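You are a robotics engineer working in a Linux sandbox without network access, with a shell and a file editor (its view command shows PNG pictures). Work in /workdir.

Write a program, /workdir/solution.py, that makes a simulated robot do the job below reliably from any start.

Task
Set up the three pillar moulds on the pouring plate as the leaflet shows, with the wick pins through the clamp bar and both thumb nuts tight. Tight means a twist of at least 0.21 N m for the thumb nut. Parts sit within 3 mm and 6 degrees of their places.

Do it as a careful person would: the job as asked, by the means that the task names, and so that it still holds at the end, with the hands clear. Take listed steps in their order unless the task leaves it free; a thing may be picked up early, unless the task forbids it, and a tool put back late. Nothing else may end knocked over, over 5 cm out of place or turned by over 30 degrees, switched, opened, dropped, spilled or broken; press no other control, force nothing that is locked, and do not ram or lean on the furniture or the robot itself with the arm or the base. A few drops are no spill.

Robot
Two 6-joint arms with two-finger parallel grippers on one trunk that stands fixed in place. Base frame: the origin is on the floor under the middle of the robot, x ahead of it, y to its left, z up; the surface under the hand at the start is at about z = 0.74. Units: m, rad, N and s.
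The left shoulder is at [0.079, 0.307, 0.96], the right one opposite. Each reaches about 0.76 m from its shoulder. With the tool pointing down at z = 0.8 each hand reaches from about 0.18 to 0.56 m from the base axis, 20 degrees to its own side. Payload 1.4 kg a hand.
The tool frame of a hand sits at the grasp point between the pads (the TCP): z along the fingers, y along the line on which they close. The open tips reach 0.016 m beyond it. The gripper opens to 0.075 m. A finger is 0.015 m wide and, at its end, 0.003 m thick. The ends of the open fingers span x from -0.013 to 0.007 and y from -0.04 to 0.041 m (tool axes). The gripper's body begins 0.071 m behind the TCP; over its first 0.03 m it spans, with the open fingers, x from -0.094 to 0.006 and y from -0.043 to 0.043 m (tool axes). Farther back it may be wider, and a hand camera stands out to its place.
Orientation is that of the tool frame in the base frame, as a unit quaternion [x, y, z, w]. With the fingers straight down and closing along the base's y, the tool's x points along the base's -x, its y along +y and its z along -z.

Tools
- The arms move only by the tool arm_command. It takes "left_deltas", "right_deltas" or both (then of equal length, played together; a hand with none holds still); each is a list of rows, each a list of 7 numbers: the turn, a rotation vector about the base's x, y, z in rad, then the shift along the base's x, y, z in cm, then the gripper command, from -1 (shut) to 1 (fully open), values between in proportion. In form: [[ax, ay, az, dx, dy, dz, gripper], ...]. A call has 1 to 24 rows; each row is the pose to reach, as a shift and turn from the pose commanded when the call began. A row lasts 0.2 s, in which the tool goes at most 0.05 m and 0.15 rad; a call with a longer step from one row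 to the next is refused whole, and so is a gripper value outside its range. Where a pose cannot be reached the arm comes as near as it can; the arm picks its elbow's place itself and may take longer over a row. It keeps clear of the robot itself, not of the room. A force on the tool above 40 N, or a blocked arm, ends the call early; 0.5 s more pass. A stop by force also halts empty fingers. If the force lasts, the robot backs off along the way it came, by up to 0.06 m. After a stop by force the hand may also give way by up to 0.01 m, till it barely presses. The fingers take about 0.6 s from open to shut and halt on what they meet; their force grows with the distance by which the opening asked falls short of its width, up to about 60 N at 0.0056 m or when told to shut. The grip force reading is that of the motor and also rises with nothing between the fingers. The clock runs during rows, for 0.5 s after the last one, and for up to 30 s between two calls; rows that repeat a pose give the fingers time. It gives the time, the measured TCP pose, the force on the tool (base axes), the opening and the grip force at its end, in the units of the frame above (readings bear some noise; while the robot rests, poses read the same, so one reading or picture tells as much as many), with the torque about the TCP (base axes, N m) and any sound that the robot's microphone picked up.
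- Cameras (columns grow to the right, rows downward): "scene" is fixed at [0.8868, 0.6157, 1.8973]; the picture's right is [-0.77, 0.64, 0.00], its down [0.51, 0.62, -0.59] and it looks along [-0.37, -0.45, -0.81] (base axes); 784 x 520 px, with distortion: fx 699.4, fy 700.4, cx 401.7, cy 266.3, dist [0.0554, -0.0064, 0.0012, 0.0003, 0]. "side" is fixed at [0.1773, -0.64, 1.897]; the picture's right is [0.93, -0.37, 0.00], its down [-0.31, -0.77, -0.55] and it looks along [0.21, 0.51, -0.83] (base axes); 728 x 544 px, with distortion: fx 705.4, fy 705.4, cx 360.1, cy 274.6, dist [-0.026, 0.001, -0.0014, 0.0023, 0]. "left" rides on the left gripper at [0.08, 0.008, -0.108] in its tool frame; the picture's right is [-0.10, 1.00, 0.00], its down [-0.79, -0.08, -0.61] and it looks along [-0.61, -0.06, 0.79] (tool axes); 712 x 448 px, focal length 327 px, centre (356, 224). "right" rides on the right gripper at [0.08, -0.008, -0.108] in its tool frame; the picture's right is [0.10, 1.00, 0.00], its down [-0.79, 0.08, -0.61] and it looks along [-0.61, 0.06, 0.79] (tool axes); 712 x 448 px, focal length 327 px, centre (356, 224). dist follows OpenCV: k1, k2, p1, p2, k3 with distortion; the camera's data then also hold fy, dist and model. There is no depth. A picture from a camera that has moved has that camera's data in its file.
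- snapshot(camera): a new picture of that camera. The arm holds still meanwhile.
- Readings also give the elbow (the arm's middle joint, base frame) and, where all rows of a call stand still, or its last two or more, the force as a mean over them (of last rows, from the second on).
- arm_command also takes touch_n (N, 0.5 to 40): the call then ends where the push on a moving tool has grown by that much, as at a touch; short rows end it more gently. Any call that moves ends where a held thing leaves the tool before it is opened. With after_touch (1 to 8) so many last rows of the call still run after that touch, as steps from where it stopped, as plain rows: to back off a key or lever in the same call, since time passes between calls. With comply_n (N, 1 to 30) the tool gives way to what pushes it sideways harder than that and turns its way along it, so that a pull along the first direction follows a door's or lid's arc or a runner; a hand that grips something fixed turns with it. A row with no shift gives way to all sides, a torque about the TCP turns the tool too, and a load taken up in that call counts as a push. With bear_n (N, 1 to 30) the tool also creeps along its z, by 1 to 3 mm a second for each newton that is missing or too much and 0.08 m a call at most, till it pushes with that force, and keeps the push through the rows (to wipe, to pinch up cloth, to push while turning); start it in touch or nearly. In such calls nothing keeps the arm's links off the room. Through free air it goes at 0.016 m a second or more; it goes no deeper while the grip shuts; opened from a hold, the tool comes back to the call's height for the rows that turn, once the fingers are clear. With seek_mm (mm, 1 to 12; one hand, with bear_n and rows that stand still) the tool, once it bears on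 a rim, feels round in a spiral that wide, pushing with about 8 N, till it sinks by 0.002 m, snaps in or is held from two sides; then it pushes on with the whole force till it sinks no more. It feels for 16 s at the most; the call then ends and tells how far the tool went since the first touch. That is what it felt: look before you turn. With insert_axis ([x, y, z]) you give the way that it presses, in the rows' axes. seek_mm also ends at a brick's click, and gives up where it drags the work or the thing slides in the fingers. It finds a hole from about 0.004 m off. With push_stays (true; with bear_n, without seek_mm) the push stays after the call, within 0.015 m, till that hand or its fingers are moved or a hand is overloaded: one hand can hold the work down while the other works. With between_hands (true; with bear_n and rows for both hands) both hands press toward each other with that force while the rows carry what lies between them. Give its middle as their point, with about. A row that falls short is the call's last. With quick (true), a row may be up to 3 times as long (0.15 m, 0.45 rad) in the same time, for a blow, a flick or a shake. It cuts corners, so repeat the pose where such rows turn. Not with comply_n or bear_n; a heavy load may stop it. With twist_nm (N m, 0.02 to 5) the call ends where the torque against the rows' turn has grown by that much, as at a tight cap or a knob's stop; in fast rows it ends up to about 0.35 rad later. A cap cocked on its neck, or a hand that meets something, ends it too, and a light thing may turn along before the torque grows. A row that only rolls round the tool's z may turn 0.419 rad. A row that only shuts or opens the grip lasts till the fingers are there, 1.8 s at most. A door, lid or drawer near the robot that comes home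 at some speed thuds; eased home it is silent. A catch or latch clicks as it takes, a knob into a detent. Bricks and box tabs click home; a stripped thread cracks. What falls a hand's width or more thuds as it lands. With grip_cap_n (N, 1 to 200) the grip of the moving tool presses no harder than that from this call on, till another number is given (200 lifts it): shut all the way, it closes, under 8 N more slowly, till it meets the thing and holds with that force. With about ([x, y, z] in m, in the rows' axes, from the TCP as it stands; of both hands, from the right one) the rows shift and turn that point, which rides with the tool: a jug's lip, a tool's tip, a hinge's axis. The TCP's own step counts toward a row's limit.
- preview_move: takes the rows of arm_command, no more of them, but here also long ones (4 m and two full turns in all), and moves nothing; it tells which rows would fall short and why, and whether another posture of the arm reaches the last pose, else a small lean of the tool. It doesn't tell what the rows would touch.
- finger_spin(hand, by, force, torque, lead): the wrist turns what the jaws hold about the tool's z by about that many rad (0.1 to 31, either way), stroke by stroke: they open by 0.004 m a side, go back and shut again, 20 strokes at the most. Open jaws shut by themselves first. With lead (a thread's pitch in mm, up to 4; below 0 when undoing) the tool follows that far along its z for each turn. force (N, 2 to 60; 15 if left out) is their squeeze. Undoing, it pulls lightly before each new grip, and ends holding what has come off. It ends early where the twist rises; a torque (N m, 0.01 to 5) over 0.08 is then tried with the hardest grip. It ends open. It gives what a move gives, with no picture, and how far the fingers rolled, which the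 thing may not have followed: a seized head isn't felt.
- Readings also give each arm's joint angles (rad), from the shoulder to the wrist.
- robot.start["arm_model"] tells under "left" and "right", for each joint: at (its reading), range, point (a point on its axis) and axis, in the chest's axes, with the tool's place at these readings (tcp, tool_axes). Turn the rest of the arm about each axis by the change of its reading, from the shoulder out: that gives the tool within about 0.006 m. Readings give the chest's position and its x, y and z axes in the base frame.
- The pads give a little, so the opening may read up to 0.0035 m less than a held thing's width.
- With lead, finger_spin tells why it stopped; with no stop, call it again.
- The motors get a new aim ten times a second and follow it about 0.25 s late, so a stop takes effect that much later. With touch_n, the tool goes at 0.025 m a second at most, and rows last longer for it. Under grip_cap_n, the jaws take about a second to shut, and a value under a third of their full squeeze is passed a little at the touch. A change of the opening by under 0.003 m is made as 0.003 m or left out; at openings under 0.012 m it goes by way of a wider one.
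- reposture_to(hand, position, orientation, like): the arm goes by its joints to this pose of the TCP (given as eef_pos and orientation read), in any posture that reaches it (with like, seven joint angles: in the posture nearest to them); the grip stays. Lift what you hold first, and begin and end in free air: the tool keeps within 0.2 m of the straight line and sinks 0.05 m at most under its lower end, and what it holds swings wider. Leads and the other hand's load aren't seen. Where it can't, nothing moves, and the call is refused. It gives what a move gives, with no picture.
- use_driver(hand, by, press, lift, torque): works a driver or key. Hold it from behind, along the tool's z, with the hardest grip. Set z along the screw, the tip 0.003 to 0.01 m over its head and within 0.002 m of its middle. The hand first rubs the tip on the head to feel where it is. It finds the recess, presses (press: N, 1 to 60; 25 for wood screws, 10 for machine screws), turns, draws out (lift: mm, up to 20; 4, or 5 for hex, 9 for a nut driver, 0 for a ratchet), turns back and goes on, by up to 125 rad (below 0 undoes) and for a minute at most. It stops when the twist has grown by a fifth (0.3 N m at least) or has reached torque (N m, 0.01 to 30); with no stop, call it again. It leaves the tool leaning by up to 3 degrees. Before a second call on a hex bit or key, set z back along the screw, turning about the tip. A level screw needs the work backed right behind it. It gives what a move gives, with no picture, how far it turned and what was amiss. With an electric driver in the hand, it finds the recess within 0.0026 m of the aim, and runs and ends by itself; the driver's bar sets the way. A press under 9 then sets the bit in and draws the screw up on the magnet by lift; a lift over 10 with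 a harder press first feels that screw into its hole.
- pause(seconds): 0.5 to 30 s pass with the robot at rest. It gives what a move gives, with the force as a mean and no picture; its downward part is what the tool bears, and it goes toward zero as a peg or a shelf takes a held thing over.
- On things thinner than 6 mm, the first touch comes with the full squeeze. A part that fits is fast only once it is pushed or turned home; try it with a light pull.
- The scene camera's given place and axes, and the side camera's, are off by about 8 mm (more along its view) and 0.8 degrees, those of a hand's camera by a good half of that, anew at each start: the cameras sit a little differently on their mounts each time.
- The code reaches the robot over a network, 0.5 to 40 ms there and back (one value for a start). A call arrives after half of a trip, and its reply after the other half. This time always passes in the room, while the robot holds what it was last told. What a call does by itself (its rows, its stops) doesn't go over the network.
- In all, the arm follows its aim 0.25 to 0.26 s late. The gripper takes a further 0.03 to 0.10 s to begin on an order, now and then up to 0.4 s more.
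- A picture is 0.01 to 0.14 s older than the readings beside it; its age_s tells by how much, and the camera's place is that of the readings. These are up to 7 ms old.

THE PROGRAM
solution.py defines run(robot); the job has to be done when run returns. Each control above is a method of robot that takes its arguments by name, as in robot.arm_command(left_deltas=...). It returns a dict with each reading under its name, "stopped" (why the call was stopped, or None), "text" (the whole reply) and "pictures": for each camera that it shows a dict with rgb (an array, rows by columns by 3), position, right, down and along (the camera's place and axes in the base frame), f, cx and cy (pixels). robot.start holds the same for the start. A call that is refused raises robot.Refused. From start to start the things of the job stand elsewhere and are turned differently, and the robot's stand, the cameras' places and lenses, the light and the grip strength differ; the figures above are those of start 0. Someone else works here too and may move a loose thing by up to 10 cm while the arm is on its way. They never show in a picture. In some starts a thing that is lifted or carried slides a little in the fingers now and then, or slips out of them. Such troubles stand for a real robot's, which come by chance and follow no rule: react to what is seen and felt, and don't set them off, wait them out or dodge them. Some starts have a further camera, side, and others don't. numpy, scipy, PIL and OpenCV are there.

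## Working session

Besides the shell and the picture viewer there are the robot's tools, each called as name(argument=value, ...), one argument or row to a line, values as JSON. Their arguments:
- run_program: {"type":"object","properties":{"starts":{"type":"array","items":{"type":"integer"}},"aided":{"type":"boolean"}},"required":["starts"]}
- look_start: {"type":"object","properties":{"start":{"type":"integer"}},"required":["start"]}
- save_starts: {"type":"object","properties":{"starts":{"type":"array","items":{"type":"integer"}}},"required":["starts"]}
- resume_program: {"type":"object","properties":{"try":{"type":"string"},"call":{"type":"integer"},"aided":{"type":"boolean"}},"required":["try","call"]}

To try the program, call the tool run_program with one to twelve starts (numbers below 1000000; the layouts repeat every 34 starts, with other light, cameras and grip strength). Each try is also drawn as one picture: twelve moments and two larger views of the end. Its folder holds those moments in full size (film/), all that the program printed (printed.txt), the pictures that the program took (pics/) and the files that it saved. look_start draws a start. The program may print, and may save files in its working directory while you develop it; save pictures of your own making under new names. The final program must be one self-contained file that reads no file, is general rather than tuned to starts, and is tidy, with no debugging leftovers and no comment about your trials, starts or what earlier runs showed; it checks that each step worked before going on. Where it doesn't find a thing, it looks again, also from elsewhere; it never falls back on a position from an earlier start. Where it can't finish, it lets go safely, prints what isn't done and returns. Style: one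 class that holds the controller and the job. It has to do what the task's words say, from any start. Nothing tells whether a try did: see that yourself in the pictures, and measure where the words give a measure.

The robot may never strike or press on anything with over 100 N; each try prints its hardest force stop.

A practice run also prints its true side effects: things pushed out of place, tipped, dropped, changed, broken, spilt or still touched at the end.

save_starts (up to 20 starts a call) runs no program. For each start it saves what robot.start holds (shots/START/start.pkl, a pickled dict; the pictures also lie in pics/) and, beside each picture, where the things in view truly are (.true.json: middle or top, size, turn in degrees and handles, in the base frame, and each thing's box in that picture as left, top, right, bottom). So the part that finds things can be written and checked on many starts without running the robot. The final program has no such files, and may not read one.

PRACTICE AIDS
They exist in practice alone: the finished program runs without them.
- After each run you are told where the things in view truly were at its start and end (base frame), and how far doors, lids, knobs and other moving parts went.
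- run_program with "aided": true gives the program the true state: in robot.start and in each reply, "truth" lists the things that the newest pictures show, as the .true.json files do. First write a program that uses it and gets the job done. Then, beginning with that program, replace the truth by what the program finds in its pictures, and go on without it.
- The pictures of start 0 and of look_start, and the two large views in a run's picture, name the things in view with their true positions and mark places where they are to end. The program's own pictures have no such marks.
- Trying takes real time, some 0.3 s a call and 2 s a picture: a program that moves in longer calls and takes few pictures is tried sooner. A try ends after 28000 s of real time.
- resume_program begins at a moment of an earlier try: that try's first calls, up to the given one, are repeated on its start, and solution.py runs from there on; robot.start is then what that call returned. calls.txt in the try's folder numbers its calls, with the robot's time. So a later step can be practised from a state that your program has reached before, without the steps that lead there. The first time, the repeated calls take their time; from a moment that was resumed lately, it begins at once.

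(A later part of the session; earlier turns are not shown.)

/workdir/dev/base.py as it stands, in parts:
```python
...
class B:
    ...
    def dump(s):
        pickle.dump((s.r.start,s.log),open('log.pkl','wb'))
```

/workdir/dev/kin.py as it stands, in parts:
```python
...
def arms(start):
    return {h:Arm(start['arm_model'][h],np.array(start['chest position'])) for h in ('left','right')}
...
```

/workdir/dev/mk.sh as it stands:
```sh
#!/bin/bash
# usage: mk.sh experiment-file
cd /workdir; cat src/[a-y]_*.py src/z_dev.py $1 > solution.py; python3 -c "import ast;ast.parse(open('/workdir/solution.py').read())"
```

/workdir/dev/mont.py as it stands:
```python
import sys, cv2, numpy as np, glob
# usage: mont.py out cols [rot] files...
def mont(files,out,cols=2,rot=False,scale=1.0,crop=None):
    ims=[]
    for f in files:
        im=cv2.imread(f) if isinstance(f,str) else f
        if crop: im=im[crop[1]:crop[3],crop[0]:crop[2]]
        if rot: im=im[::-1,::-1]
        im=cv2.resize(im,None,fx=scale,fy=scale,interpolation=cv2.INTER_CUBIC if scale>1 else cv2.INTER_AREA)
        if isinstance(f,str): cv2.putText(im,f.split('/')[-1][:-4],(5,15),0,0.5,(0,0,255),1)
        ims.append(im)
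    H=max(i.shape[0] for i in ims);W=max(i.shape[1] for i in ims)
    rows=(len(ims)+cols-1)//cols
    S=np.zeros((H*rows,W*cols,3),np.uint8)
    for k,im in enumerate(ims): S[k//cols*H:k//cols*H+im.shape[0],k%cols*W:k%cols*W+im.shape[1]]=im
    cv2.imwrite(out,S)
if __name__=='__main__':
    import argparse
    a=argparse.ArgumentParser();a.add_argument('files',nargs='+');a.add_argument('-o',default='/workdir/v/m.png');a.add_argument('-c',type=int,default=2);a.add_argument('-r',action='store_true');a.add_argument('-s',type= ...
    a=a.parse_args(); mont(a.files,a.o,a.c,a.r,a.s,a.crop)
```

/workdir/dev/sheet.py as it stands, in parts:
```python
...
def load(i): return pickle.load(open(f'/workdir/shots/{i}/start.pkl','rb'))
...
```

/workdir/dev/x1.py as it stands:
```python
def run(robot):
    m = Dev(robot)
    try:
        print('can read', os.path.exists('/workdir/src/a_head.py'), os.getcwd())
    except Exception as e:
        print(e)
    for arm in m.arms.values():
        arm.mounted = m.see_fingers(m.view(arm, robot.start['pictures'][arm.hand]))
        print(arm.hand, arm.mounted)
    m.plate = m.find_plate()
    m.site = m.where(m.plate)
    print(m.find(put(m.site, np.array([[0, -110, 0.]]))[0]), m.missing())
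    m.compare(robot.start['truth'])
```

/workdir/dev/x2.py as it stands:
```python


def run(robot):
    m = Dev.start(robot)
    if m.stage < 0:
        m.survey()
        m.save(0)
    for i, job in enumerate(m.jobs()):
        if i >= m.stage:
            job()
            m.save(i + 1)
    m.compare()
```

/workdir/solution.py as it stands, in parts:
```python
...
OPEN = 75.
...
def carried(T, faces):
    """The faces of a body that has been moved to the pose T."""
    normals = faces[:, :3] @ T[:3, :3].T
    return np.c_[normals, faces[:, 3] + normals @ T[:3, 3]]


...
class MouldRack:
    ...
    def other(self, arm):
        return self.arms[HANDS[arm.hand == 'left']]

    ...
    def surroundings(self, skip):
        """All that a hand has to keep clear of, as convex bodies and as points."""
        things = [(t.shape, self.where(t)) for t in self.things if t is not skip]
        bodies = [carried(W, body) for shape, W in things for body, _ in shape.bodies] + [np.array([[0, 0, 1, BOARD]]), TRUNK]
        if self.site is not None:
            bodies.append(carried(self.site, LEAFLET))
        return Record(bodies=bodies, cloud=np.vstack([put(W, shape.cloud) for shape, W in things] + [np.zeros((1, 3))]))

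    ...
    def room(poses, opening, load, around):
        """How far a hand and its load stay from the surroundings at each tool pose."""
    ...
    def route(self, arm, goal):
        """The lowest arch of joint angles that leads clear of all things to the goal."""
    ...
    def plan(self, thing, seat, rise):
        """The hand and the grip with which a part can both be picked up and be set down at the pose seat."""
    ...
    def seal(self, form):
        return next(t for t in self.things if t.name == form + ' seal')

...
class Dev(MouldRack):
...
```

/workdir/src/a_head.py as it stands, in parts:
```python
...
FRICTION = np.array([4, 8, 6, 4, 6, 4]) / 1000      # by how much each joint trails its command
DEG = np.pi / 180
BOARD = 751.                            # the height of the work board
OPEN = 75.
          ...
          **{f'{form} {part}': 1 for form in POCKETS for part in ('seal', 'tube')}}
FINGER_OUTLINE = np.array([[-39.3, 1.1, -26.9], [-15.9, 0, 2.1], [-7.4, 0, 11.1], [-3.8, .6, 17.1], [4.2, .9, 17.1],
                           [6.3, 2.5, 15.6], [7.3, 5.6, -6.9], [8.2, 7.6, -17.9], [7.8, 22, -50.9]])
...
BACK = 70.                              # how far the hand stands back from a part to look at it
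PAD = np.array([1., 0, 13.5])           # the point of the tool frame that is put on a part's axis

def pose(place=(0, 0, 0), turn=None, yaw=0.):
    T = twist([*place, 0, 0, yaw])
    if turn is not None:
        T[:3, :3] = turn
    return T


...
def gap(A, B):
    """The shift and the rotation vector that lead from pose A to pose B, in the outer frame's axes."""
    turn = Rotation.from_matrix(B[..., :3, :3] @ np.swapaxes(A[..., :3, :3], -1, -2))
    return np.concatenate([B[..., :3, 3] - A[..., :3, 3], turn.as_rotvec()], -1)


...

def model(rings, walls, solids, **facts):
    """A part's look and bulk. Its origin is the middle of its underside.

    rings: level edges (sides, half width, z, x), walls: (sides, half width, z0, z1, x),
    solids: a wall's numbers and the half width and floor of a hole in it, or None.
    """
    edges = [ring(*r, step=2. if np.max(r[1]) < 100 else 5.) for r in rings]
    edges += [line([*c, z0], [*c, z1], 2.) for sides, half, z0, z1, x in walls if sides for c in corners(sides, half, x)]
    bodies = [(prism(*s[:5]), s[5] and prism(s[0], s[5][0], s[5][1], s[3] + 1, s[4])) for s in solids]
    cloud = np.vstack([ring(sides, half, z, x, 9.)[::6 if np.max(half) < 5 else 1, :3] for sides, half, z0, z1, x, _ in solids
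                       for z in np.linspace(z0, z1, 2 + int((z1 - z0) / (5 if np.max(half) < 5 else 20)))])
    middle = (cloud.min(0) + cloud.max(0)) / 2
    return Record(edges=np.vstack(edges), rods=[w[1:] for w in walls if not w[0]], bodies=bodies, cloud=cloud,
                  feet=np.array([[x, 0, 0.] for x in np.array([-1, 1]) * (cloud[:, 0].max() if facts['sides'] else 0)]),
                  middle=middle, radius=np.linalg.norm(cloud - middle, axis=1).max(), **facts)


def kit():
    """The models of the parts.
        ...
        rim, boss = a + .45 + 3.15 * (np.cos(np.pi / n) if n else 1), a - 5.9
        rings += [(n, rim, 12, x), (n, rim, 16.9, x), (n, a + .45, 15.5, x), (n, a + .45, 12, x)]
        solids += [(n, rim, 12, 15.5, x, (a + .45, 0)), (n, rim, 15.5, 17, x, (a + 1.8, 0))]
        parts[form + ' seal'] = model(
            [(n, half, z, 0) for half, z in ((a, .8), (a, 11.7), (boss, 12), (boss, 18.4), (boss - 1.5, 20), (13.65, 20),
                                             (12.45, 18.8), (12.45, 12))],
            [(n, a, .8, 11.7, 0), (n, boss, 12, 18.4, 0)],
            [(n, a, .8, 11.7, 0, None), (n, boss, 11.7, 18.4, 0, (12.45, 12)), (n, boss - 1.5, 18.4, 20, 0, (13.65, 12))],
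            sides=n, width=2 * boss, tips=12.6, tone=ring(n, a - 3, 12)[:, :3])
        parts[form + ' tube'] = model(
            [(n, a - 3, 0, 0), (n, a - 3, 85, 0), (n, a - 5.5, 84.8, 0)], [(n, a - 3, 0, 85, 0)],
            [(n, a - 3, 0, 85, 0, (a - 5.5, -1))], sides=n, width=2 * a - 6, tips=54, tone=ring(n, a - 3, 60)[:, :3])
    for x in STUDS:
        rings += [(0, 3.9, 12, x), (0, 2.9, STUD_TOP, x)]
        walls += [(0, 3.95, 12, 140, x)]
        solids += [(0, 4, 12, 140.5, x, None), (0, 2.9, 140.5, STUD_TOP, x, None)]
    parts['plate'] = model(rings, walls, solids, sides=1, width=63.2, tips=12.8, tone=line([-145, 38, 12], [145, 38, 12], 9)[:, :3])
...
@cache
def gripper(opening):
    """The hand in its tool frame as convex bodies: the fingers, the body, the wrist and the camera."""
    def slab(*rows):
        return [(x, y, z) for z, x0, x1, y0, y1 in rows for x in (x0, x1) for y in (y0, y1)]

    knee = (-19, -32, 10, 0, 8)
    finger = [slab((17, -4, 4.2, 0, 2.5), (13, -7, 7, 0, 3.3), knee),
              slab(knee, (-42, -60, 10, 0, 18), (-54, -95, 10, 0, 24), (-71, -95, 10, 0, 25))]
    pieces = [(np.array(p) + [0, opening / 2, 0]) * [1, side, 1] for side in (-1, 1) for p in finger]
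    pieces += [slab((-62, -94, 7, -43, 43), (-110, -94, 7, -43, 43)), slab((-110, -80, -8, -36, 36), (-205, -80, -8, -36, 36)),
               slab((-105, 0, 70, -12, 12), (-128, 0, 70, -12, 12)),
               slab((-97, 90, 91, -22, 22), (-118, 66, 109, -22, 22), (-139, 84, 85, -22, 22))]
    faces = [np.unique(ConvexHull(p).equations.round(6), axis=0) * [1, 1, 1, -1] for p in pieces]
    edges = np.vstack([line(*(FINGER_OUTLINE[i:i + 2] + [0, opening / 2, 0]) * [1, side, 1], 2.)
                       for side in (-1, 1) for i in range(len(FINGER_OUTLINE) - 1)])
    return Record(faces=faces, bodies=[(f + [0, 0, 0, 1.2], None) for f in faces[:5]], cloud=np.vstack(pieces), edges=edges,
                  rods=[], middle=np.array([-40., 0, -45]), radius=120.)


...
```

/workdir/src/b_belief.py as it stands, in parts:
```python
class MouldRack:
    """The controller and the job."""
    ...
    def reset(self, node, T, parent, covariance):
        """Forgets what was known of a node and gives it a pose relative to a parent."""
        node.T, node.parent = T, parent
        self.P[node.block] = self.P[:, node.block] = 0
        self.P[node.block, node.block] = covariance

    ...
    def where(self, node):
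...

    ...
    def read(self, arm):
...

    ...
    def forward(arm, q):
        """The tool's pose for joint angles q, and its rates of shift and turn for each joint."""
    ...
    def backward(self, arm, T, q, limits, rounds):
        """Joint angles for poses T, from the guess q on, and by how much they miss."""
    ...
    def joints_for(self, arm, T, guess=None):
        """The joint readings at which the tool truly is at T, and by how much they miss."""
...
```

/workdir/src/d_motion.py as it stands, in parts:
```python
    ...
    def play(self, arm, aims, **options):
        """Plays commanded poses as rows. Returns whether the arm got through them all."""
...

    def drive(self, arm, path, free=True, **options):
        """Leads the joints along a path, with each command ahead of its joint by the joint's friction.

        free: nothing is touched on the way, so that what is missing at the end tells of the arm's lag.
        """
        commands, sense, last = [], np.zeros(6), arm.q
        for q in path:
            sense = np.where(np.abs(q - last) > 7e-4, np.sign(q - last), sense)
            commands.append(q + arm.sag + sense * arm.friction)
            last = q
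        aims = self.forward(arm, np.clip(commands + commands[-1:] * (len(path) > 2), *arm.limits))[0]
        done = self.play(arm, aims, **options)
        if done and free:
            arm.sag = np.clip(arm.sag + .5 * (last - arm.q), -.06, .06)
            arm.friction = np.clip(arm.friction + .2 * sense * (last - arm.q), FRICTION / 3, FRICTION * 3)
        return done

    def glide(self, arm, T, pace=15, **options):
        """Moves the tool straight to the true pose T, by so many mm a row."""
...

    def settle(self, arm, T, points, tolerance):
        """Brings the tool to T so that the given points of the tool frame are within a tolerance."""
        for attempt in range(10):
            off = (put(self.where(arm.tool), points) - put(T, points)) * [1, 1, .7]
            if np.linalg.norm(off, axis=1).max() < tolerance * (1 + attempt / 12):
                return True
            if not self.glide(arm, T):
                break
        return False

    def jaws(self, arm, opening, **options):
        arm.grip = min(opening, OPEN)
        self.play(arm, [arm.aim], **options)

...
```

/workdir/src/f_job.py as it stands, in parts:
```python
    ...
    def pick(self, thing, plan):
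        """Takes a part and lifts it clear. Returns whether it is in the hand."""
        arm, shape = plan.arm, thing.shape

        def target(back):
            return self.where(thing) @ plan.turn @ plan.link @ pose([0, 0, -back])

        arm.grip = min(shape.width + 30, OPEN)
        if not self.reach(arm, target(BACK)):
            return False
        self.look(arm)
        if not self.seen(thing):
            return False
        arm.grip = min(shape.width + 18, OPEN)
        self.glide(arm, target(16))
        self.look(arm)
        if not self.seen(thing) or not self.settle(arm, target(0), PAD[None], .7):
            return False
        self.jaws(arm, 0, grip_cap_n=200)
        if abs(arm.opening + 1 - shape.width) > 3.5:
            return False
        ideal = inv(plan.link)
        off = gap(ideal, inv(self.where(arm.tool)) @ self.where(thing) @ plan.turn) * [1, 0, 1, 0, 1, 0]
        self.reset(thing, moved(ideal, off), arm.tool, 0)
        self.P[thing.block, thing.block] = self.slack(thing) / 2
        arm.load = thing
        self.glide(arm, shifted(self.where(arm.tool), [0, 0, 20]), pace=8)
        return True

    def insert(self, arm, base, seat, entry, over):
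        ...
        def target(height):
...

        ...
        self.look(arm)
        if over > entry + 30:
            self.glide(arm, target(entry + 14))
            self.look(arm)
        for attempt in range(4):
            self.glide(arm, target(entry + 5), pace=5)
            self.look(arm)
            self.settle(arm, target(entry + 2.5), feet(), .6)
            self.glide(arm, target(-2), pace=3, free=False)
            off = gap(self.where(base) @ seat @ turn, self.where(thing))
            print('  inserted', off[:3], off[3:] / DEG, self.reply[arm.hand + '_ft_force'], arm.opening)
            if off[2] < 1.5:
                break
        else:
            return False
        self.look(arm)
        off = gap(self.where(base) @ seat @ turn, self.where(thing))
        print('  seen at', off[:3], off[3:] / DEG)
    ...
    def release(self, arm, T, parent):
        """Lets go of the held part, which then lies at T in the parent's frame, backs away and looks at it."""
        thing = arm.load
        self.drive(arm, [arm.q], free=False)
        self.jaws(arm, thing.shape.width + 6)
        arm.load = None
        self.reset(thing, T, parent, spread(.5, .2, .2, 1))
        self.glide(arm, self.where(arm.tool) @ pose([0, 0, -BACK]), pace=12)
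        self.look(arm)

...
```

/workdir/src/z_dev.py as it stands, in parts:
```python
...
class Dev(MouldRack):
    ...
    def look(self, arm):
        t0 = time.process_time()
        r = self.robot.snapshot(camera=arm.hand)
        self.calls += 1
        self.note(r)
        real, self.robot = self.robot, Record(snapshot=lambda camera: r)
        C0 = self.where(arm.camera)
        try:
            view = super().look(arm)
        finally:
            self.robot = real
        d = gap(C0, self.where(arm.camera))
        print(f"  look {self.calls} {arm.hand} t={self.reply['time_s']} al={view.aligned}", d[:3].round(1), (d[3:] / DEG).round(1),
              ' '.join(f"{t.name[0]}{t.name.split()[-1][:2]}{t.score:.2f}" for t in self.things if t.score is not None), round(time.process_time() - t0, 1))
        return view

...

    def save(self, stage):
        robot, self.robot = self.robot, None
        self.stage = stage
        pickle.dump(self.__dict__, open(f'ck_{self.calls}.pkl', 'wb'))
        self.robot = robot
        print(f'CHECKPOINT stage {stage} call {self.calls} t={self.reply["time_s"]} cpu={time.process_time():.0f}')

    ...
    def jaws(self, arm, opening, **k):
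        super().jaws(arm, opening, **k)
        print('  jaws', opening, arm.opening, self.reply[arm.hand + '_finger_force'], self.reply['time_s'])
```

resume_program(
  try="011_start21",
  call=30,
)

```text
start 21: the program ran to its end; ended at 133 s after 48 calls; force stops 0; side effects: none; picture: runs/013_start21/film.png
truly, at the start (base frame, m): pouring plate middle [0.455, 0.129, 0.822], turned -89.0 degrees; hexagon seal middle [0.391, 0.358, 0.761], turned -89.0 degrees; wick pin middle [0.49, 0.45, 0.805], turned -89.0 degrees; hexagon mould tube middle [0.3, -0.104, 0.793], turned -89.0 degrees; round seal middle [0.291, 0.356, 0.761], turned -89.0 degrees; wick pin middle [0.39, 0.448, 0.805], turned -89.0 degrees; round mould tube middle [0.5, -0.1, 0.793], turned -89.0 degrees; square seal middle [0.491, 0.36, 0.761], turned -89.0 degrees; wick pin middle [0.29, 0.446, 0.805], turned -89.0 degrees; square mould tube middle [0.4, -0.102, 0.793], turned -89.0 degrees; clamp bar middle [0.305, 0.126, 0.757], turned -89.0 degrees; nylon collar middle [0.301, -0.194, 0.755], turned -89.0 degrees; nylon collar middle [0.366, -0.193, 0.755], turned -89.0 degrees; thumb nut middle [0.436, -0.191, 0.758], turned -89.0 degrees; thumb nut middle [0.506, -0.19, 0.758], turned -89.0 degrees; lavender pane middle [0.553, 0.62, 0.807], turned -90.0 degrees
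truly, at the end (base frame, m): pouring plate middle [0.455, 0.129, 0.822], turned -89.0 degrees; hexagon seal middle [0.391, 0.358, 0.761], turned -89.0 degrees; wick pin middle [0.49, 0.45, 0.805], turned -89.0 degrees; hexagon mould tube middle [0.3, -0.104, 0.793], turned -89.0 degrees; round seal middle [0.291, 0.356, 0.761], turned -89.0 degrees; wick pin middle [0.39, 0.448, 0.805], turned -89.0 degrees; round mould tube middle [0.5, -0.1, 0.793], turned -89.0 degrees; square seal middle [0.491, 0.36, 0.761], turned -89.0 degrees; wick pin middle [0.29, 0.446, 0.805], turned -89.0 degrees; square mould tube middle [0.4, -0.102, 0.793], turned -89.0 degrees; clamp bar middle [0.305, 0.126, 0.757], turned -89.0 degrees; nylon collar middle [0.301, -0.194, 0.755], turned -89.0 degrees; nylon collar middle [0.366, -0.193, 0.755], turned -89.0 degrees; thumb nut middle [0.436, -0.191, 0.758], turned -89.0 degrees; thumb nut middle [0.506, -0.19, 0.758], turned -89.0 degrees; pillar mould work board middle [0.395, 0.128, 0.745], turned -89.0 degrees
00000003 31.7 104.2
40 26.200000000000003 31.7 [0.1, -0.4, 0.8]
  jaws 0 25.3 50.8 107.0
200 25.3 50.2 [-0.5, 0.0, 1.2]
  look 53 left t=108.5 al=True [-0.3  0.2  0.2] [-0. -0.  0.] ppl0.60 hse0.31 wpi0.67 wpi0.72 0.2
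  jaws 58 58.3 0.1 109.8
  look 55 left t=109.8 al=True [-0.9 -0.2  0.6] [ 0.   0.  -0.1] ppl0.60 hse0.62 sse0.73 wpi0.68 wpi0.71 0.2
  jaws 0 0.0 41.1 112.5
  look 59 left t=115.1 al=True [0.1 0.5 0. ] [ 0.1 -0.1  0.5] ppl0.62 cba0.73 rse0.72 hse0.73 wpi0.67 wpi0.73 wpi0.72 0.2
  look 61 left t=116.7 al=True [-0.4 -0.1  0.1] [-0.1  0.  -0.1] ppl0.61 cba0.73 rse0.71 hse0.73 wpi0.68 wpi0.71 wpi0.73 0.2
6 [-0.38 -0.28 22.66] [-0.4, 0.3, -0.2]
4 [-0.49  0.03 20.8 ] [-1.1, -0.4, 0.3]
3 [-0.58 -0.18 20.24] [-1.0, -0.7, 0.8]
2 [-0.29  0.03 20.25] [-0.1, 0.1, 0.3]
1 [-0.08  0.03 18.17] [-0.2, -0.6, 1.1]
0 [-0.18 -0.07 18.27] [-0.7, -0.2, -0.4]
-1 [ 0.02 -0.18 16.97] [-0.2, -0.1, 1.0]
-2 [-0.38  0.34 15.66] [-0.2, 0.2, 0.5]
-3 [ 0.03 -0.07 14.58] [-0.1, 0.4, -0.3]
-4 [ 0.13  0.03 14.38] [-0.7, -0.9, 2.7]
-6 [ 0.13  0.34 14.38] [0.3, -0.1, 4.4]
-8 [ 0.23 -0.07 14.28] [-1.1, -0.8, 6.1]
-10 [ 0.23 -0.17 14.28] [-1.2, 0.1, 6.4]
  look 75 left t=126.8 al=True [-0.6 -0.5 -0.1] [ 0.1 -0.1 -0. ] ppl0.65 cba0.72 rse0.70 hse0.73 wpi0.68 wpi0.71 wpi0.73 0.2
touch
   ! 77 arm_command stopped in row 13 (left hand): the force on the tool changed by as much as was asked; the commanded pose now lies on the row's line, as far along as the tool got {}
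time_s: 131.6
left_eef_pos: [0.3363, 0.3243, 0.7673]
left_orientation: [-0.03, 0.999, -0.008, -0.016]
left_ft_force: [0.2, -0.1, 0.5]
left_wrist_torque: [-0.02, 0.03, 0.04]
left_width: 0.0
left_finger_force: 41.5
left_joint angles: [-0.089, 0.532, 0.0, 2.082, 0.562, 1.559, -0.031]
left_elbow: [0.2129, 0.314, 1.187]
right_eef_pos: [0.2595, -0.1623, 1.031]
right_orientation: [-0.294, 0.951, 0.032, 0.091]
right_ft_force: [0.4, -0.5, 0.1]
right_wrist_torque: [0.0, 0.02, -0.03]
right_width: 0.075
right_finger_force: 0.1
right_joint angles: [0.6, -0.101, 0.0, 1.702, 1.349, 1.564, 0.002]
right_elbow: [0.054, -0.3039, 1.223]
left joints allow a turn about the tool's z of: [2.094, -2.094]
chest position: [0.0, -0.0001, 0.96]
chest axes: [[1.0, 0.0, 0.0], [0.0, 1.0, 0.0], [0.0, 0.0, 1.0]]
stopped in row 13 (left hand): the force on the tool changed by as much as was asked; the commanded pose now lies on the row's line, as far along as the tool got
[-0.17  1.52 14.65]
[-2.2 -1.8 18.4 -0.   0.  -0. ] [-2.2 -1.8 -1.6 -0.   0.  -0. ]
```

```bash
cd /workdir; head -22 runs/013_start21/printed.txt | cut -c1-200; python3 dev/mont.py -r -o v/m.png -c 2 -s 1 $(ls runs/013_start21/pics/*_left.png | sed -n '3,5p;8p')
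```

```text
  look 33 left t=84.5 al=True [-3.   1.8  0.5] [ 0.  -0.2  0.3] ppl0.66 hse0.70 sse0.68 wpi0.72 wpi0.73 wpi0.73 0.2
  look 35 left t=86.3 al=True [-1.  -1.2  0. ] [-0.1 -0.1 -0.1] ppl0.62 hse0.71 sse0.70 wpi0.68 wpi0.72 wpi0.72 0.2
  settle True 2 [[-0.6, -0.1, 0.1]] sag [ 2.  1.  1. -2.  2.  2.] fr [1. 4. 3. 5. 2. 2.]
  jaws 0 37.400000000000006 1.2 90.4
3 33.4 4.8 [0.5, 1.0, 0.7]
  jaws 0 33.4 4.8 92.7
6 33.4 4.9 [0.4, 0.7, 0.6]
  look 42 left t=94.3 al=True [-0.2 -0.4 -0. ] [-0.  0.  0.] ppl0.61 hse0.45 wpi0.67 wpi0.71 0.2
  jaws 0 31.2 8.1 95.8
10 31.2 8.5 [-0.6, 0.7, 1.6]
  jaws 0 30.099999999999998 10.5 98.6
15 30.099999999999998 10.8 [0.5, -0.7, 0.3]
  jaws 0 27.799999999999997 21.8 101.4
25 27.400000000000002 21.2 [0.0, 0.7, 0.5]
  jaws 0 26.200000000000003 31.7 104.2
40 26.200000000000003 31.7 [0.1, -0.4, 0.8]
  jaws 0 25.3 50.8 107.0
200 25.3 50.2 [-0.5, 0.0, 1.2]
  look 53 left t=108.5 al=True [-0.3  0.2  0.2] [-0. -0.  0.] ppl0.60 hse0.31 wpi0.67 wpi0.72 0.2
  jaws 58 58.3 0.1 109.8
  look 55 left t=109.8 al=True [-0.9 -0.2  0.6] [ 0.   0.  -0.1] ppl0.60 hse0.62 sse0.73 wpi0.68 wpi0.71 0.2
  jaws 0 0.0 41.1 112.5
```

View /workdir/v/m.png

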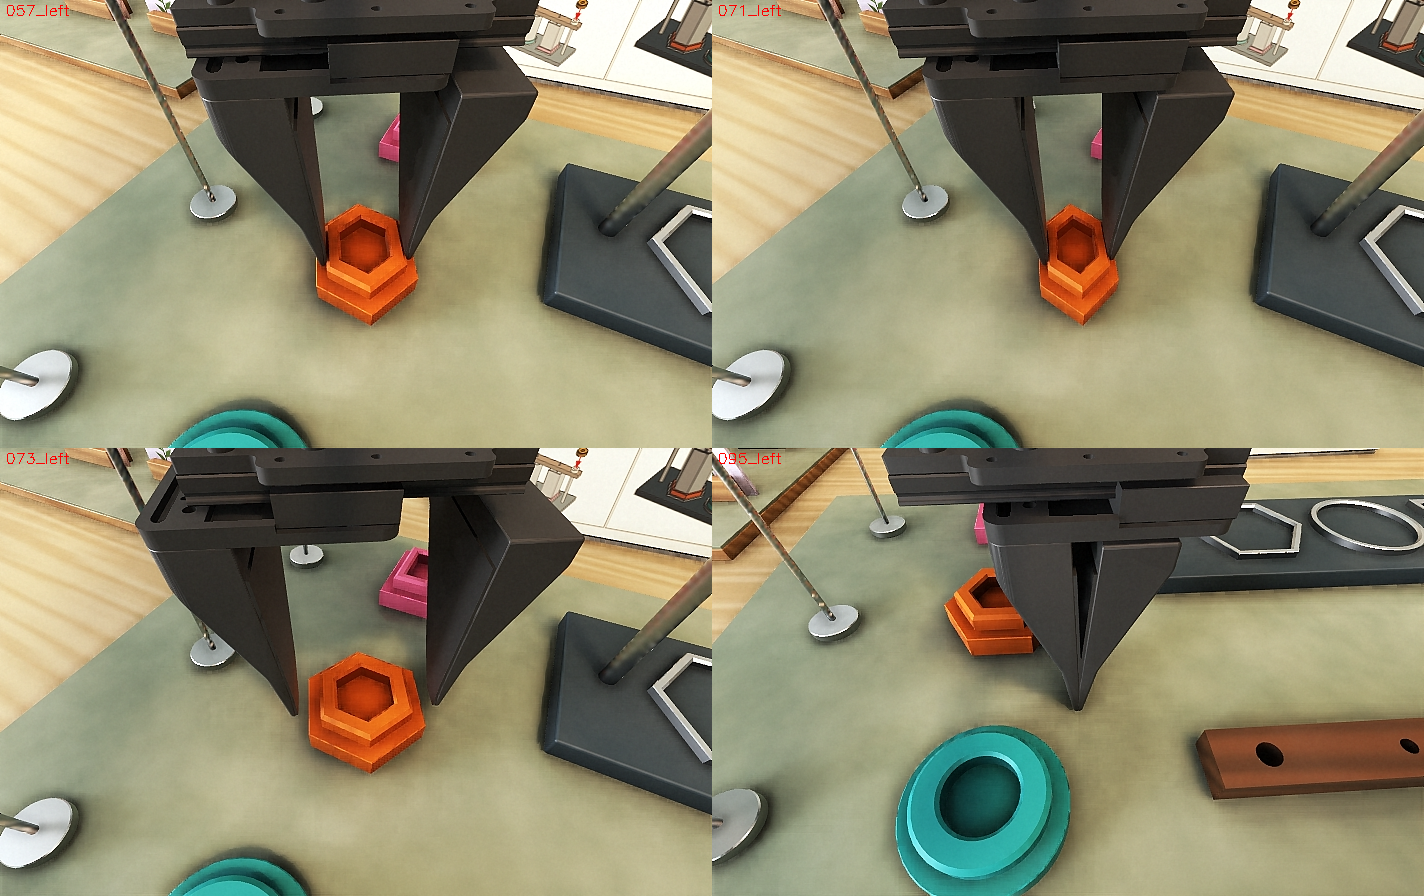

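```bash
cd /workdir; cat > dev/j3.py <<'E'
import sys,pickle
exec(''.join(open(f'/workdir/src/{n}.py').read() for n in ('a_head','b_belief','c_vision')))
np.set_printoptions(precision=2,suppress=True,linewidth=220)
for run in ('009','008'):
  s0,log=pickle.load(open(f'/workdir/runs/{run}_start21/log.pkl','rb'))
  m=MouldRack(Record(start=s0)); 
  L=[];Q=[]
  for i,(h,p,R,r) in enumerate(log):
    if p is None: continue
    a=m.arms[h]
    m.reply=r; m.read(a)
    qc=m.backward(a,pose(1000*p,R),a.q,a.limits+[[-1],[1]],8)[0]
    J=m.forward(a,a.q)[1]; J[:3]/=1000
    if np.abs(qc-a.q).max()<.03: L.append(qc-a.q); Q.append(J.T@np.r_[r[h+'_ft_force'],r[h+'_wrist_torque']])
  L=np.array(L);Q=np.array(Q)
  for j in range(6):
    c=np.polyfit(L[:,j],Q[:,j],1); print(j,c,np.corrcoef(L[:,j],Q[:,j])[0,1].round(2),np.std(Q[:,j]).round(3),np.std(L[:,j]).round(4))
E
python3 dev/j3.py
```

```text
0 [3.6  0.02] 0.04 0.205 0.0022
1 [4.59 0.  ] 0.09 0.267 0.0052
2 [-26.73   0.06] -0.31 0.407 0.0047
3 [10.23  0.06] 0.14 0.277 0.0037
4 [-3.58  0.  ] -0.2 0.076 0.0043
5 [-1.  0.] -0.1 0.03 0.0031
0 [ 0.59 -0.04] 0.01 0.215 0.0025
1 [-0.1   0.05] -0.0 0.322 0.0065
2 [-19.06  -0.08] -0.33 0.562 0.0097
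3 [4.29 0.03] 0.1 0.375 0.0088
4 [1.97 0.02] 0.1 0.091 0.0046
5 [0.28 0.  ] 0.03 0.039 0.0041
```

```bash
cd /workdir
python3 - <<'E'
import re
s=open('src/a_head.py').read()
a=s.index("FINGER_OUTLINE ="); b=s.index("GOOD =")
s=s[:a]+"""FINGER_OUTLINE = np.array([[-36.9, .3, -28.5], [-14, -.7, -.1], [-5.7, -.7, 8.7], [-2.1, -.2, 14.6], [5.7, .1, 14.6],
                           [7.8, 1.7, 13.1], [8.8, 4.7, -8.9], [9.6, 6.7, -19.7], [9.2, 20.8, -52]])
"""+s[b:]
s=s.replace("PAD = np.array([1., 0, 13.5])","PAD = np.array([2.3, 0, 11])  ")
s=s.replace("slab((17, -4, 4.2, 0, 2.5), (13, -7, 7, 0, 3.3), knee)","slab((14.6, -2.2, 5.8, 0, 2.5), (11, -5, 8, 0, 3.3), knee)")
s=s.replace("DEG = np.pi / 180\n","STIFFNESS = np.array([80, 80, 80, 10, 10, 10])      # of the joints, in N m per rad\nDEG = np.pi / 180\n")
s=s.replace("@cache\ndef gripper",'''def squeezed(shape, ratio):
    """The model of a soft part that the fingers have narrowed along its y."""
    def narrow(faces):
        faces = faces / [1, ratio, 1, 1]
        return faces / np.linalg.norm(faces[:, :3], axis=1)[:, None]

    edges = shape.edges * [1, ratio, 1, 1, ratio, 1, 1]
    edges[:, 3:6] /= np.linalg.norm(edges[:, 3:6], axis=1)[:, None]
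    bodies = [(narrow(body), None if hole is None else narrow(hole)) for body, hole in shape.bodies]
    return Record(**{**vars(shape), 'edges': edges, 'rods': [], 'bodies': bodies})


@cache
def gripper''')
s=s.replace("width=2 * boss, tips=12.6,","width=2 * boss, tips=12.6, soft=True,")
s=s.replace("def model(rings, walls, solids, **facts):","def model(rings, walls, solids, soft=False, **facts):").replace("middle=middle, radius=","soft=soft, middle=middle, radius=")
open('src/a_head.py','w').write(s)

s=open('src/d_motion.py').read()
s=s.replace("def drive(self, arm, path, free=True, **options):","def drive(self, arm, path, free=True, wrench=np.zeros(6), **options):")
s=s.replace("""tells of the arm's lag.
""","""tells of the arm's lag.
        wrench: the force and torque (N, N mm) that the tool is to exert at the end.
""")
s=s.replace("""        for q in path:
            sense""","""        extra = wrench @ self.forward(arm, path[-1])[1] / 1000 / STIFFNESS
        for i, q in enumerate(path):
            sense""")
s=s.replace("commands.append(q + arm.sag + sense * arm.friction)","commands.append(q + arm.sag + sense * arm.friction + extra * (i + 1) / len(path))")
s=s.replace("    def jaws(self",'''    def press(self, arm, T, point, force):
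        """Leans on a point of the tool frame straight down with a force, as the tool is held at T."""
        q, push = self.joints_for(arm, T, arm.q)[0], np.array([0, 0, -force])
        return self.drive(arm, [q] * 4, free=False, wrench=np.r_[push, np.cross(T[:3, :3] @ point, push)])

    def jaws(self''')
s=s.replace("self.play(arm, [arm.aim], **options)","self.play(arm, [arm.aim] * 2, **options)")
open('src/d_motion.py','w').write(s)

s=open('src/f_job.py').read()
s=s.replace("""grip_cap_n=200)
        if abs(arm.opening + 1 - shape.width) > 3.5:
            return False
""","""grip_cap_n=10 if shape.soft else 40)
        if not (.6 * shape.width if shape.soft else max(shape.width - 4.5, .5)) < arm.opening < shape.width + 2.5:
            return False
        if shape.soft:
            thing.shape = squeezed(shape, (arm.opening + 1.3) / shape.width)
""")
s=s.replace("""            self.glide(arm, target(-2), pace=3, free=False)
""","""            self.glide(arm, target(-1), pace=3, free=False)
            off = gap(self.where(base) @ seat @ turn, self.where(thing))
            print('  lowered', off[:3], off[3:] / DEG, self.reply[arm.hand + '_ft_force'], arm.opening)
            self.press(arm, target(-1), thing.T[:3, 3], 7)
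""")
s=s.replace("""        arm.load = None
        self.reset(thing, T""","""        arm.load, thing.shape = None, self.kit[thing.name]
        self.reset(thing, T""")
open('src/f_job.py','w').write(s)

s=open('src/z_dev.py').read()
s=s.replace("""        real, self.robot = self.robot, Record(snapshot=lambda camera: r)
""","""        if os.path.exists('/workdir/dev/dump'):
            self.dump(f'lk_{self.calls}.pkl', hand=arm.hand, picture=r['pictures'][arm.hand])
        real, self.robot = self.robot, Record(snapshot=lambda camera: r)
""")
a=s.index("    def save(self"); b=s.index("    def settle(")
s=s[:a]+'''    def dump(self, name, **more):
        shapes = [t.shape for t in self.things]
        for t in self.things:
            t.shape = None if t.shape is self.kit[t.name] else t.shape
        d = {k: v for k, v in self.__dict__.items() if k not in ('robot', 'kit')}
        d['reply'] = {k: v for k, v in self.reply.items() if k != 'pictures'}
        pickle.dump({**d, **more}, open(name, 'wb'))
        for t, shape in zip(self.things, shapes):
            t.shape = shape

    def save(self, stage):
        self.stage = stage
        self.dump(f'ck_{self.calls}.pkl')
        print(f'CHECKPOINT stage {stage} call {self.calls} t={self.reply["time_s"]} cpu={time.process_time():.0f}')

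    @classmethod
    def load(cls, name, robot=None):
        m = cls.__new__(cls)
        m.__dict__.update(pickle.load(open(name, 'rb')))
        m.robot, m.kit = robot, kit()
        for t in m.things:
            t.shape = t.shape if t.shape and t.parent is not None and t.parent is not m.plate else m.kit[t.name]
        return m

    @classmethod
    def start(cls, robot):
        if robot.start.get('time_s', 0) == 0 and 'arm_model' in robot.start:
            m = cls(robot)
            m.stage = -1
            return m
        return cls.load(open('/workdir/dev/resume.txt').read().strip(), robot)

    def press(self, arm, T, point, force):
        ok = super().press(arm, T, point, force)
        qc = self.backward(arm, arm.aim, arm.q, arm.limits, 6)[0]
        w = np.r_[self.reply[arm.hand + '_ft_force'], 1000 * np.array(self.reply[arm.hand + '_wrist_torque'])]
        print('  press lag', (1000 * (qc - arm.q)).round(), 'tau', -w @ self.forward(arm, arm.q)[1] / 1000)
        return ok

'''+s[b:]
s=s.replace("print('  jaws', opening, arm.opening,","print('  jaws', opening, round(arm.opening, 1),")
open('src/z_dev.py','w').write(s)
E
touch dev/dump; dev/mk.sh dev/x2.py
```

```text
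(no output)
```

resume_program(
  try="011_start21",
  call=30,
)

```text
start 21: the program crashed; ended at 283 s after 143 calls; force stops 0; side effects: none; picture: runs/014_start21/film.png
truly, at the start (base frame, m): pouring plate middle [0.455, 0.129, 0.822], turned -89.0 degrees; hexagon seal middle [0.391, 0.358, 0.761], turned -89.0 degrees; wick pin middle [0.49, 0.45, 0.805], turned -89.0 degrees; hexagon mould tube middle [0.3, -0.104, 0.793], turned -89.0 degrees; round seal middle [0.291, 0.356, 0.761], turned -89.0 degrees; wick pin middle [0.39, 0.448, 0.805], turned -89.0 degrees; round mould tube middle [0.5, -0.1, 0.793], turned -89.0 degrees; square seal middle [0.491, 0.36, 0.761], turned -89.0 degrees; wick pin middle [0.29, 0.446, 0.805], turned -89.0 degrees; square mould tube middle [0.4, -0.102, 0.793], turned -89.0 degrees; clamp bar middle [0.305, 0.126, 0.757], turned -89.0 degrees; nylon collar middle [0.301, -0.194, 0.755], turned -89.0 degrees; nylon collar middle [0.366, -0.193, 0.755], turned -89.0 degrees; thumb nut middle [0.436, -0.191, 0.758], turned -89.0 degrees; thumb nut middle [0.506, -0.19, 0.758], turned -89.0 degrees; lavender pane middle [0.553, 0.62, 0.807], turned -90.0 degrees
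truly, at the end (base frame, m): pouring plate middle [0.455, 0.129, 0.822], turned -89.0 degrees; hexagon seal middle [0.454, 0.207, 0.773], turned -149.0 degrees; wick pin middle [0.454, 0.207, 0.829], turned -154.0 degrees; hexagon mould tube middle [0.3, -0.104, 0.793], turned -89.0 degrees; round seal middle [0.455, 0.13, 0.774], turned -178.0 degrees; wick pin middle [0.456, 0.128, 0.83], turned -142.0 degrees; round mould tube middle [0.5, -0.1, 0.793], turned -89.0 degrees; square seal middle [0.456, 0.051, 0.774], turned -89.0 degrees; wick pin middle [0.458, 0.051, 0.83], turned -146.0 degrees; square mould tube middle [0.4, -0.102, 0.793], turned -89.0 degrees; clamp bar middle [0.305, 0.126, 0.757], turned -89.0 degrees; nylon collar middle [0.301, -0.194, 0.755], turned -89.0 degrees; nylon collar middle [0.366, -0.193, 0.755], turned -89.0 degrees; thumb nut middle [0.436, -0.191, 0.758], turned -89.0 degrees; thumb nut middle [0.506, -0.19, 0.758], turned -89.0 degrees; pillar mould work board middle [0.395, 0.128, 0.745], turned -89.0 degrees
 -4. -1. -0. -0. -1.] fr [1. 7. 3. 3. 3. 3.]
  lowered [-0.23 -0.27  0.15] [-0.13 -0.24  0.01] [0.4, 0.0, 0.3] 1.9
  press lag [  3.  40.  13. -12.  -4.  -1.] tau [-0.21  3.2   1.65 -0.23  0.03  0.01]
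  inserted [-0.31  1.26 -0.88] [ 0.09  0.06 -0.09] [-0.6, -0.2, 7.9] 1.9
  look 142 left t=242.5 al=True [ 0.  -1.   0.3] [ 0.  -0.1 -0.1] ppl0.68 rse0.70 hse0.66 stu0.73 rtu0.69 sse0.69 wpi0.72 wpi0.68 0.3
  seen at [-0.16  0.06 -0.66] [ 0.08 -0.23  2.66]
  jaws 9 9.9 0.1 244.7
  look 146 left t=246.7 al=True [ 0.2  1.1 -0.6] [-0.1  0.2  0.2] ppl0.65 cba0.73 rse0.70 hse0.69 stu0.72 rtu0.68 sse0.68 wpi0.73 wpi0.67 0.4
  released at [-0.02 -0.04  0.07] [ 2.08  0.61 44.56]
CHECKPOINT stage 5 call 146 t=246.7 cpu=16
wick pin plan 0.7328609088159932 left 20.0
  look 149 left t=254.5 al=True [0.5 0.7 1.4] [-0.1 -0.   0. ] ppl0.67 hse0.64 wpi0.72 0.2
  look 151 left t=256.3 al=True [ 0.3  0.1 -0.1] [ 0.2  0.  -0. ] wpi0.73 0.2
  settle True 5 [[-1.0, -0.2, -0.2]] sag [ 4. -1.  0. -2.  3.  3.] fr [1. 4. 2. 2. 2. 2.]
  jaws 0 1.9 34.4 262.5
  look 161 left t=271.3 al=True [-0.6  0.6 -0.1] [ 0.1 -0.  -0. ] ppl0.63 rse0.69 stu0.66 rtu0.71 sse0.70 wpi0.73 wpi0.70 0.4
  look 163 left t=273.0 al=True [-0.2 -0.2  0. ] [ 0.  -0.  -0.1] ppl0.62 rse0.70 stu0.69 rtu0.71 sse0.69 wpi0.73 wpi0.69 0.3
  settle True 3 [[0.3, -0.2, -0.3], [0.3, -0.2, -0.3]] sag [ 1.  1. -2. -2. -3. -0.] fr [2. 7. 3. 2. 4. 2.]
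  lowered [ 0.15 -0.2   2.63] [-0.14  0.01 -0.13] [1.1, -0.5, 0.0] 1.9
  press lag [ 2. 42. 30.  5.  2.  0.] tau [ 0.16  3.12  1.96  0.26  0.05 -0.03]
  inserted [-0.67  1.14 -1.71] [0.37 0.24 0.06] [0.6, 0.0, 6.9] 1.9
  look 169 left t=278.7 al=True [ 0.3 -0.4  0.9] [-0.2 -0.1 -0. ] ppl0.64 rse0.72 stu0.69 rtu0.69 sse0.70 wpi0.72 wpi0.69 0.3
  seen at [-0.02  0.41 -0.55] [0.23 0.17 0.08]
  jaws 9 7.9 0.1 281.0
  look 173 left t=282.9 al=True [-0.7  0.  -0.7] [0.3 0.1 0.1] ppl0.66 rse0.71 stu0.69 rtu0.71 sse0.69 wpi0.70 wpi0.69 0.3
  released at [-0.39  0.12 -0.05] [ -0.28  -1.16 -29.95]
CHECKPOINT stage 6 call 173 t=282.9 cpu=20
hexagon tube plan 0.7617894771760656 left 10.0
Traceback (most recent call last):
  File "solution.py", line 1124, in run
    job()
    ~~~^^
  File "solution.py", line 986, in mount
    raise RuntimeError(name)
RuntimeError: hexagon tube
```

```bash
cd /workdir; head -82 runs/014_start21/printed.txt | cut -c1-170
```

```text
hexagon seal plan 0.16542337361659556 left 0.0
  look 33 left t=84.5 al=True [-2.9  1.6  0.3] [ 0.2 -0.1  0.3] ppl0.65 hse0.70 sse0.69 wpi0.72 wpi0.73 wpi0.72 0.3
  look 35 left t=86.4 al=True [-1.2 -0.3 -0.2] [-0.2 -0.3  0. ] ppl0.63 hse0.70 sse0.71 wpi0.67 wpi0.71 wpi0.69 0.3
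  settle True 2 [[0.4, 0.2, 0.3]] sag [ 2.  1.  2. -2. -1.  3.] fr [1. 5. 3. 5. 2. 2.]
  jaws 0 33.8 13.1 90.8
  look 42 left t=102.3 al=True [-1.2 -1.6 -0.2] [ 0.4 -0.1  0. ] ppl0.66 hse0.61 rtu0.70 sse0.72 0.3
  look 44 left t=104.0 al=True [-0.6 -1.1  0. ] [-0.  -0.  -0.2] ppl0.64 hse0.62 rtu0.68 sse0.72 0.2
  settle True 2 [[0.2, -0.0, 0.3], [0.2, 0.0, 0.2]] sag [ 0. -5.  4. -3.  1. -1.] fr [2. 7. 3. 4. 2. 3.]
  lowered [ 1.19 -0.49  0.4 ] [-0.15 -0.41 -0.06] [0.7, -0.2, 1.5] 32.4
  press lag [  1.  33.  16. -23.  -3.   1.] tau [-0.6   2.64  1.45 -0.13  0.24 -0.11]
  inserted [ 2.02 -0.13 -2.4 ] [-0.04 -0.44  0.05] [0.3, -1.7, 6.5] 32.4
  look 49 left t=108.7 al=True [-0.2 -0.2  0.6] [-0.1  0.   0. ] ppl0.63 hse0.64 rtu0.70 sse0.72 0.2
  seen at [ 2.98 -1.54 -3.51] [ 0.16 -0.33  0.21]
  jaws 46.2 46.4 0.0 110.9
  look 53 left t=112.9 al=True [ 0.2  1.  -0.8] [0.2 0.1 0.2] ppl0.68 cba0.69 hse0.69 stu0.73 sse0.71 0.3
  released at [0.13 0.29 0.12] [-0.02  0.16 59.99]
CHECKPOINT stage 1 call 53 t=112.9 cpu=4
round seal plan 0.23987595770600326 left 0.0
  look 56 left t=122.2 al=True [-0.4  0.4  1.4] [-0.1 -0.2 -0.3] ppl0.67 cba0.73 rse0.71 hse0.63 sse0.65 wpi0.73 wpi0.71 0.2
  look 58 left t=124.2 al=True [-0.1  0.7 -0.2] [ 0.  -0.   0.2] ppl0.67 cba0.73 rse0.71 hse0.67 wpi0.73 0.2
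  settle True 2 [[-0.3, -0.5, -0.9]] sag [ 1. -6.  4. -4.  3.  1.] fr [2. 6. 3. 4. 2. 2.]
  jaws 0 41.5 7.6 128.6
  look 65 left t=139.3 al=True [-1.3 -1.1 -0.5] [ 0.3 -0.   0.1] ppl0.65 cba0.76 rse0.70 hse0.73 htu0.73 0.3
  look 67 left t=140.9 al=True [-0.5 -0.6 -0.1] [-0.   0.  -0.1] ppl0.66 cba0.76 rse0.69 hse0.69 htu0.74 0.4
  settle True 4 [[-0.0, -0.3, 0.3], [-0.0, -0.3, 0.3]] sag [-0. -4. -0. -1.  0. -1.] fr [1. 6. 3. 1. 2. 3.]
  lowered [-0.9  -1.41  0.6 ] [-0.05 -0.06 -0.05] [-1.9, 1.2, -0.2] 41.5
  press lag [ -2.  36.  17. -29. -14.  -5.] tau [-0.17  2.71  1.46 -0.13 -0.16  0.02]
  inserted [-0.16 -1.38 -1.01] [-0.23  0.08 -0.06] [0.5, -0.6, 6.5] 41.5
  look 74 left t=147.4 al=True [-0.   0.2  0.1] [ 0. -0.  0.] ppl0.65 cba0.76 rse0.68 hse0.70 htu0.74 0.3
  seen at [ 0.04 -0.75 -1.36] [1.77 0.66 0.07]
  jaws 50.2 50.5 0.0 149.6
  look 78 left t=151.6 al=True [ 0.2 -0.1 -0.8] [-0.1  0.1 -0. ] ppl0.68 cba0.75 rse0.66 hse0.74 htu0.71 0.3
  released at [ 0.51  0.21 -0.22] [-0.05  0.36 15.01]
CHECKPOINT stage 2 call 78 t=151.6 cpu=8
square seal plan 1.0714973833593588 left 10.0
  look 81 left t=158.3 al=True [-0.7  0.5  1.1] [-0.1  0.2 -0.4] ppl0.66 hse0.69 sse0.70 wpi0.72 0.2
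  look 83 left t=160.2 al=True [ 0.  -0.6 -0.2] [ 0.1 -0.1  0.3] ppl0.58 sse0.71 wpi0.71 0.3
  settle True 5 [[0.2, -0.2, -0.8]] sag [ 1. -0. -0. -1. -0. -1.] fr [1. 5. 2. 4. 2. 3.]
  jaws 0 34.8 10.2 166.8
  look 92 left t=174.0 al=True [-0.1  1.6  0.5] [ 0. -0. -0.] ppl0.59 rse0.69 hse0.73 rtu0.70 sse0.70 tnu0.66 0.4
  look 94 left t=175.8 al=True [-0.2  0.2 -0.3] [ 0.  -0.1 -0. ] ppl0.63 rse0.70 hse0.73 rtu0.69 sse0.70 0.3
  settle True 1 [[-0.2, 0.5, -0.2], [-0.2, 0.4, -0.2]] sag [  2.   1. -11.   5.   2.  -0.] fr [1. 9. 3. 3. 2. 4.]
  lowered [-1.15  1.1   1.48] [0.27 0.37 0.08] [0.3, -0.2, 2.0] 34.8
  press lag [  2.  36.  18. -11.   3.  -0.] tau [ 0.44  3.04  1.52 -0.1  -0.08  0.04]
  inserted [ 0.12  0.95 -1.46] [ 0.42  0.03 -0.25] [0.2, 1.0, 6.8] 34.8
  look 98 left t=179.8 al=True [-0.  -0.1  0.7] [-0.1 -0.1 -0. ] ppl0.64 rse0.71 hse0.70 rtu0.68 sse0.70 0.3
  seen at [ 0.63  0.31 -1.04] [ 0.6   1.48 -0.35]
  jaws 42.2 41.8 0.0 182.1
  look 102 left t=184.0 al=True [-0.5 -0.2 -0.6] [0.1 0.1 0. ] ppl0.66 rse0.72 hse0.72 stu0.69 rtu0.70 sse0.68 tnu0.69 0.3
  released at [-0.22 -0.04  0.02] [-0.32  0.39 89.85]
CHECKPOINT stage 3 call 102 t=184.0 cpu=11
wick pin plan 0.4631006518974982 left 10.0
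  look 104 left t=190.0 al=True [-0.2 -1.  -0.3] [-0.1  0.1 -0.1] wpi0.74 0.1
  look 106 left t=191.7 al=True [-0.2 -0.4 -0.1] [ 0.1 -0.   0. ] wpi0.74 0.1
  settle True 1 [[0.0, -0.3, 0.4]] sag [ 0. -5.  5. -6.  0. -0.] fr [2. 8. 5. 6. 3. 3.]
  jaws 0 1.9 34.5 194.7
  look 112 left t=203.6 al=True [1.2 0.4 0.2] [-0.  -0.1  0.2] ppl0.64 cba0.72 rse0.69 hse0.66 sse0.64 wpi0.70 0.3
  look 114 left t=205.2 al=True [-0.3 -0.5  0.2] [-0.  -0.1  0.1] ppl0.64 cba0.73 rse0.69 hse0.67 stu0.72 sse0.66 wpi0.72 0.3
  settle True 4 [[0.1, 0.4, 0.3], [0.1, 0.4, 0.3]] sag [-1. -2. -3.  1.  1. -1.] fr [2. 7. 3. 2. 2. 3.]
  lowered [ 0.17  0.15 -0.05] [ 0.08 -0.11  0.1 ] [0.1, 0.4, 0.1] 2.1
  press lag [ -0.  32.  21. -14.  -3.  -3.] tau [-0.03  2.52  1.52  0.01 -0.   -0.04]
  inserted [-0.21  0.41 -2.59] [ 0.01  0.29 -0.08] [0.2, -0.2, 6.3] 2.1
  look 121 left t=211.7 al=True [ 0.3 -0.6  0.3] [ 0.1 -0.  -0.2] ppl0.65 cba0.71 rse0.70 hse0.66 stu0.71 sse0.67 wpi0.74 0.3
  seen at [ 0.13 -1.21 -1.68] [ 0.25  0.5  -0.11]
  jaws 9 8.3 0.1 214.4
  look 125 left t=216.4 al=True [ 0.1  0.1 -0.8] [-0.2  0.2 -0. ] ppl0.65 cba0.69 rse0.70 hse0.67 sse0.67 wpi0.70 0.2
  released at [ 0.26 -0.6   0.01] [ -0.08  -0.17 -15.  ]
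CHECKPOINT stage 4 call 125 t=216.4 cpu=14
wick pin plan 0.43834914134960856 left 10.0
  look 127 left t=222.4 al=True [-0.1 -0.2 -0.1] [ 0.1 -0.  -0.1] ppl0.60 wpi0.73 0.1
  look 129 left t=224.1 al=True [0.1 0.6 0.4] [-0.1 -0.   0.1] wpi0.75 0.1
  settle True 1 [[-0.5, -0.5, -0.3]] sag [-0. -1. -4.  3.  1.  0.] fr [1. 7. 3. 2. 3. 3.]
  jaws 0 1.9 34.2 227.3
  look 135 left t=235.8 al=True [-0.   0.7 -0. ] [ 0.  -0.1  0.1] ppl0.65 rse0.69 hse0.69 stu0.69 rtu0.68 sse0.70 wpi0.73 wpi0.67 0.3
  look 137 left t=237.5 al=True [ 0.2 -0.2 -0.2] [-0.   0.  -0.1] ppl0.66 rse0.69 hse0.69 stu0.72 rtu0.68 sse0.69 wpi0.72 wpi0.67 0.3
  settle True 2 [[-0.2, 0.5, -0.4], [-0.2, 0.5, -0.4]] sag [ 1. -4. -1. -0. -0. -1.] fr [1. 7. 3. 3. 3. 3.]
  lowered [-0.23 -0.27  0.15] [-0.13 -0.24  0.01] [0.4, 0.0, 0.3] 1.9
  press lag [  3.  40.  13. -12.  -4.  -1.] tau [-0.21  3.2   1.65 -0.23  0.03  0.01]
  inserted [-0.31  1.26 -0.88] [ 0.09  0.06 -0.09] [-0.6, -0.2, 7.9] 1.9
  look 142 left t=242.5 al=True [ 0.  -1.   0.3] [ 0.  -0.1 -0.1] ppl0.68 rse0.70 hse0.66 stu0.73 rtu0.69 sse0.69 wpi0.72 wpi0.68 0.3
  seen at [-0.16  0.06 -0.66] [ 0.08 -0.23  2.66]
  jaws 9 9.9 0.1 244.7
```

```bash
cd /workdir; cat > dev/p1.py <<'E'
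exec(open('/workdir/solution.py').read())
m=Dev.load('/workdir/runs/014_start21/ck_173.pkl')
th=next(t for t in m.things if t.name=='hexagon tube')
p=m.plan(th,m.where(m.seal('hexagon'))@pose([0,0,12]),118); a=p.arm; a.grip=75
T=m.where(th)@p.turn@p.link@pose([0,0,-70])
g,miss=m.joints_for(a,T); print(g,miss,T[:3,3]); print(m.route(a,g))
ar=m.surroundings(None)
print(m.room([m.where(a.tool),T],75,None,ar))
print(m.where(m.other(a).tool)[:3,3])
ar.bodies += [carried(m.where(m.other(a).tool), faces + [0, 0, 0, 20]) for faces in gripper(OPEN).faces]
print(m.room([m.where(a.tool),T],75,None,ar))
E
python3 dev/p1.py
```

```text
[1.01 0.81 1.02 1.18 1.62 0.5 ] 4.585710879615995e-13 [283.93 -97.61 889.29]
None
[22.8  35.93]
[ 252.15 -164.61 1029.31]
[ 22.8  -30.73]
```

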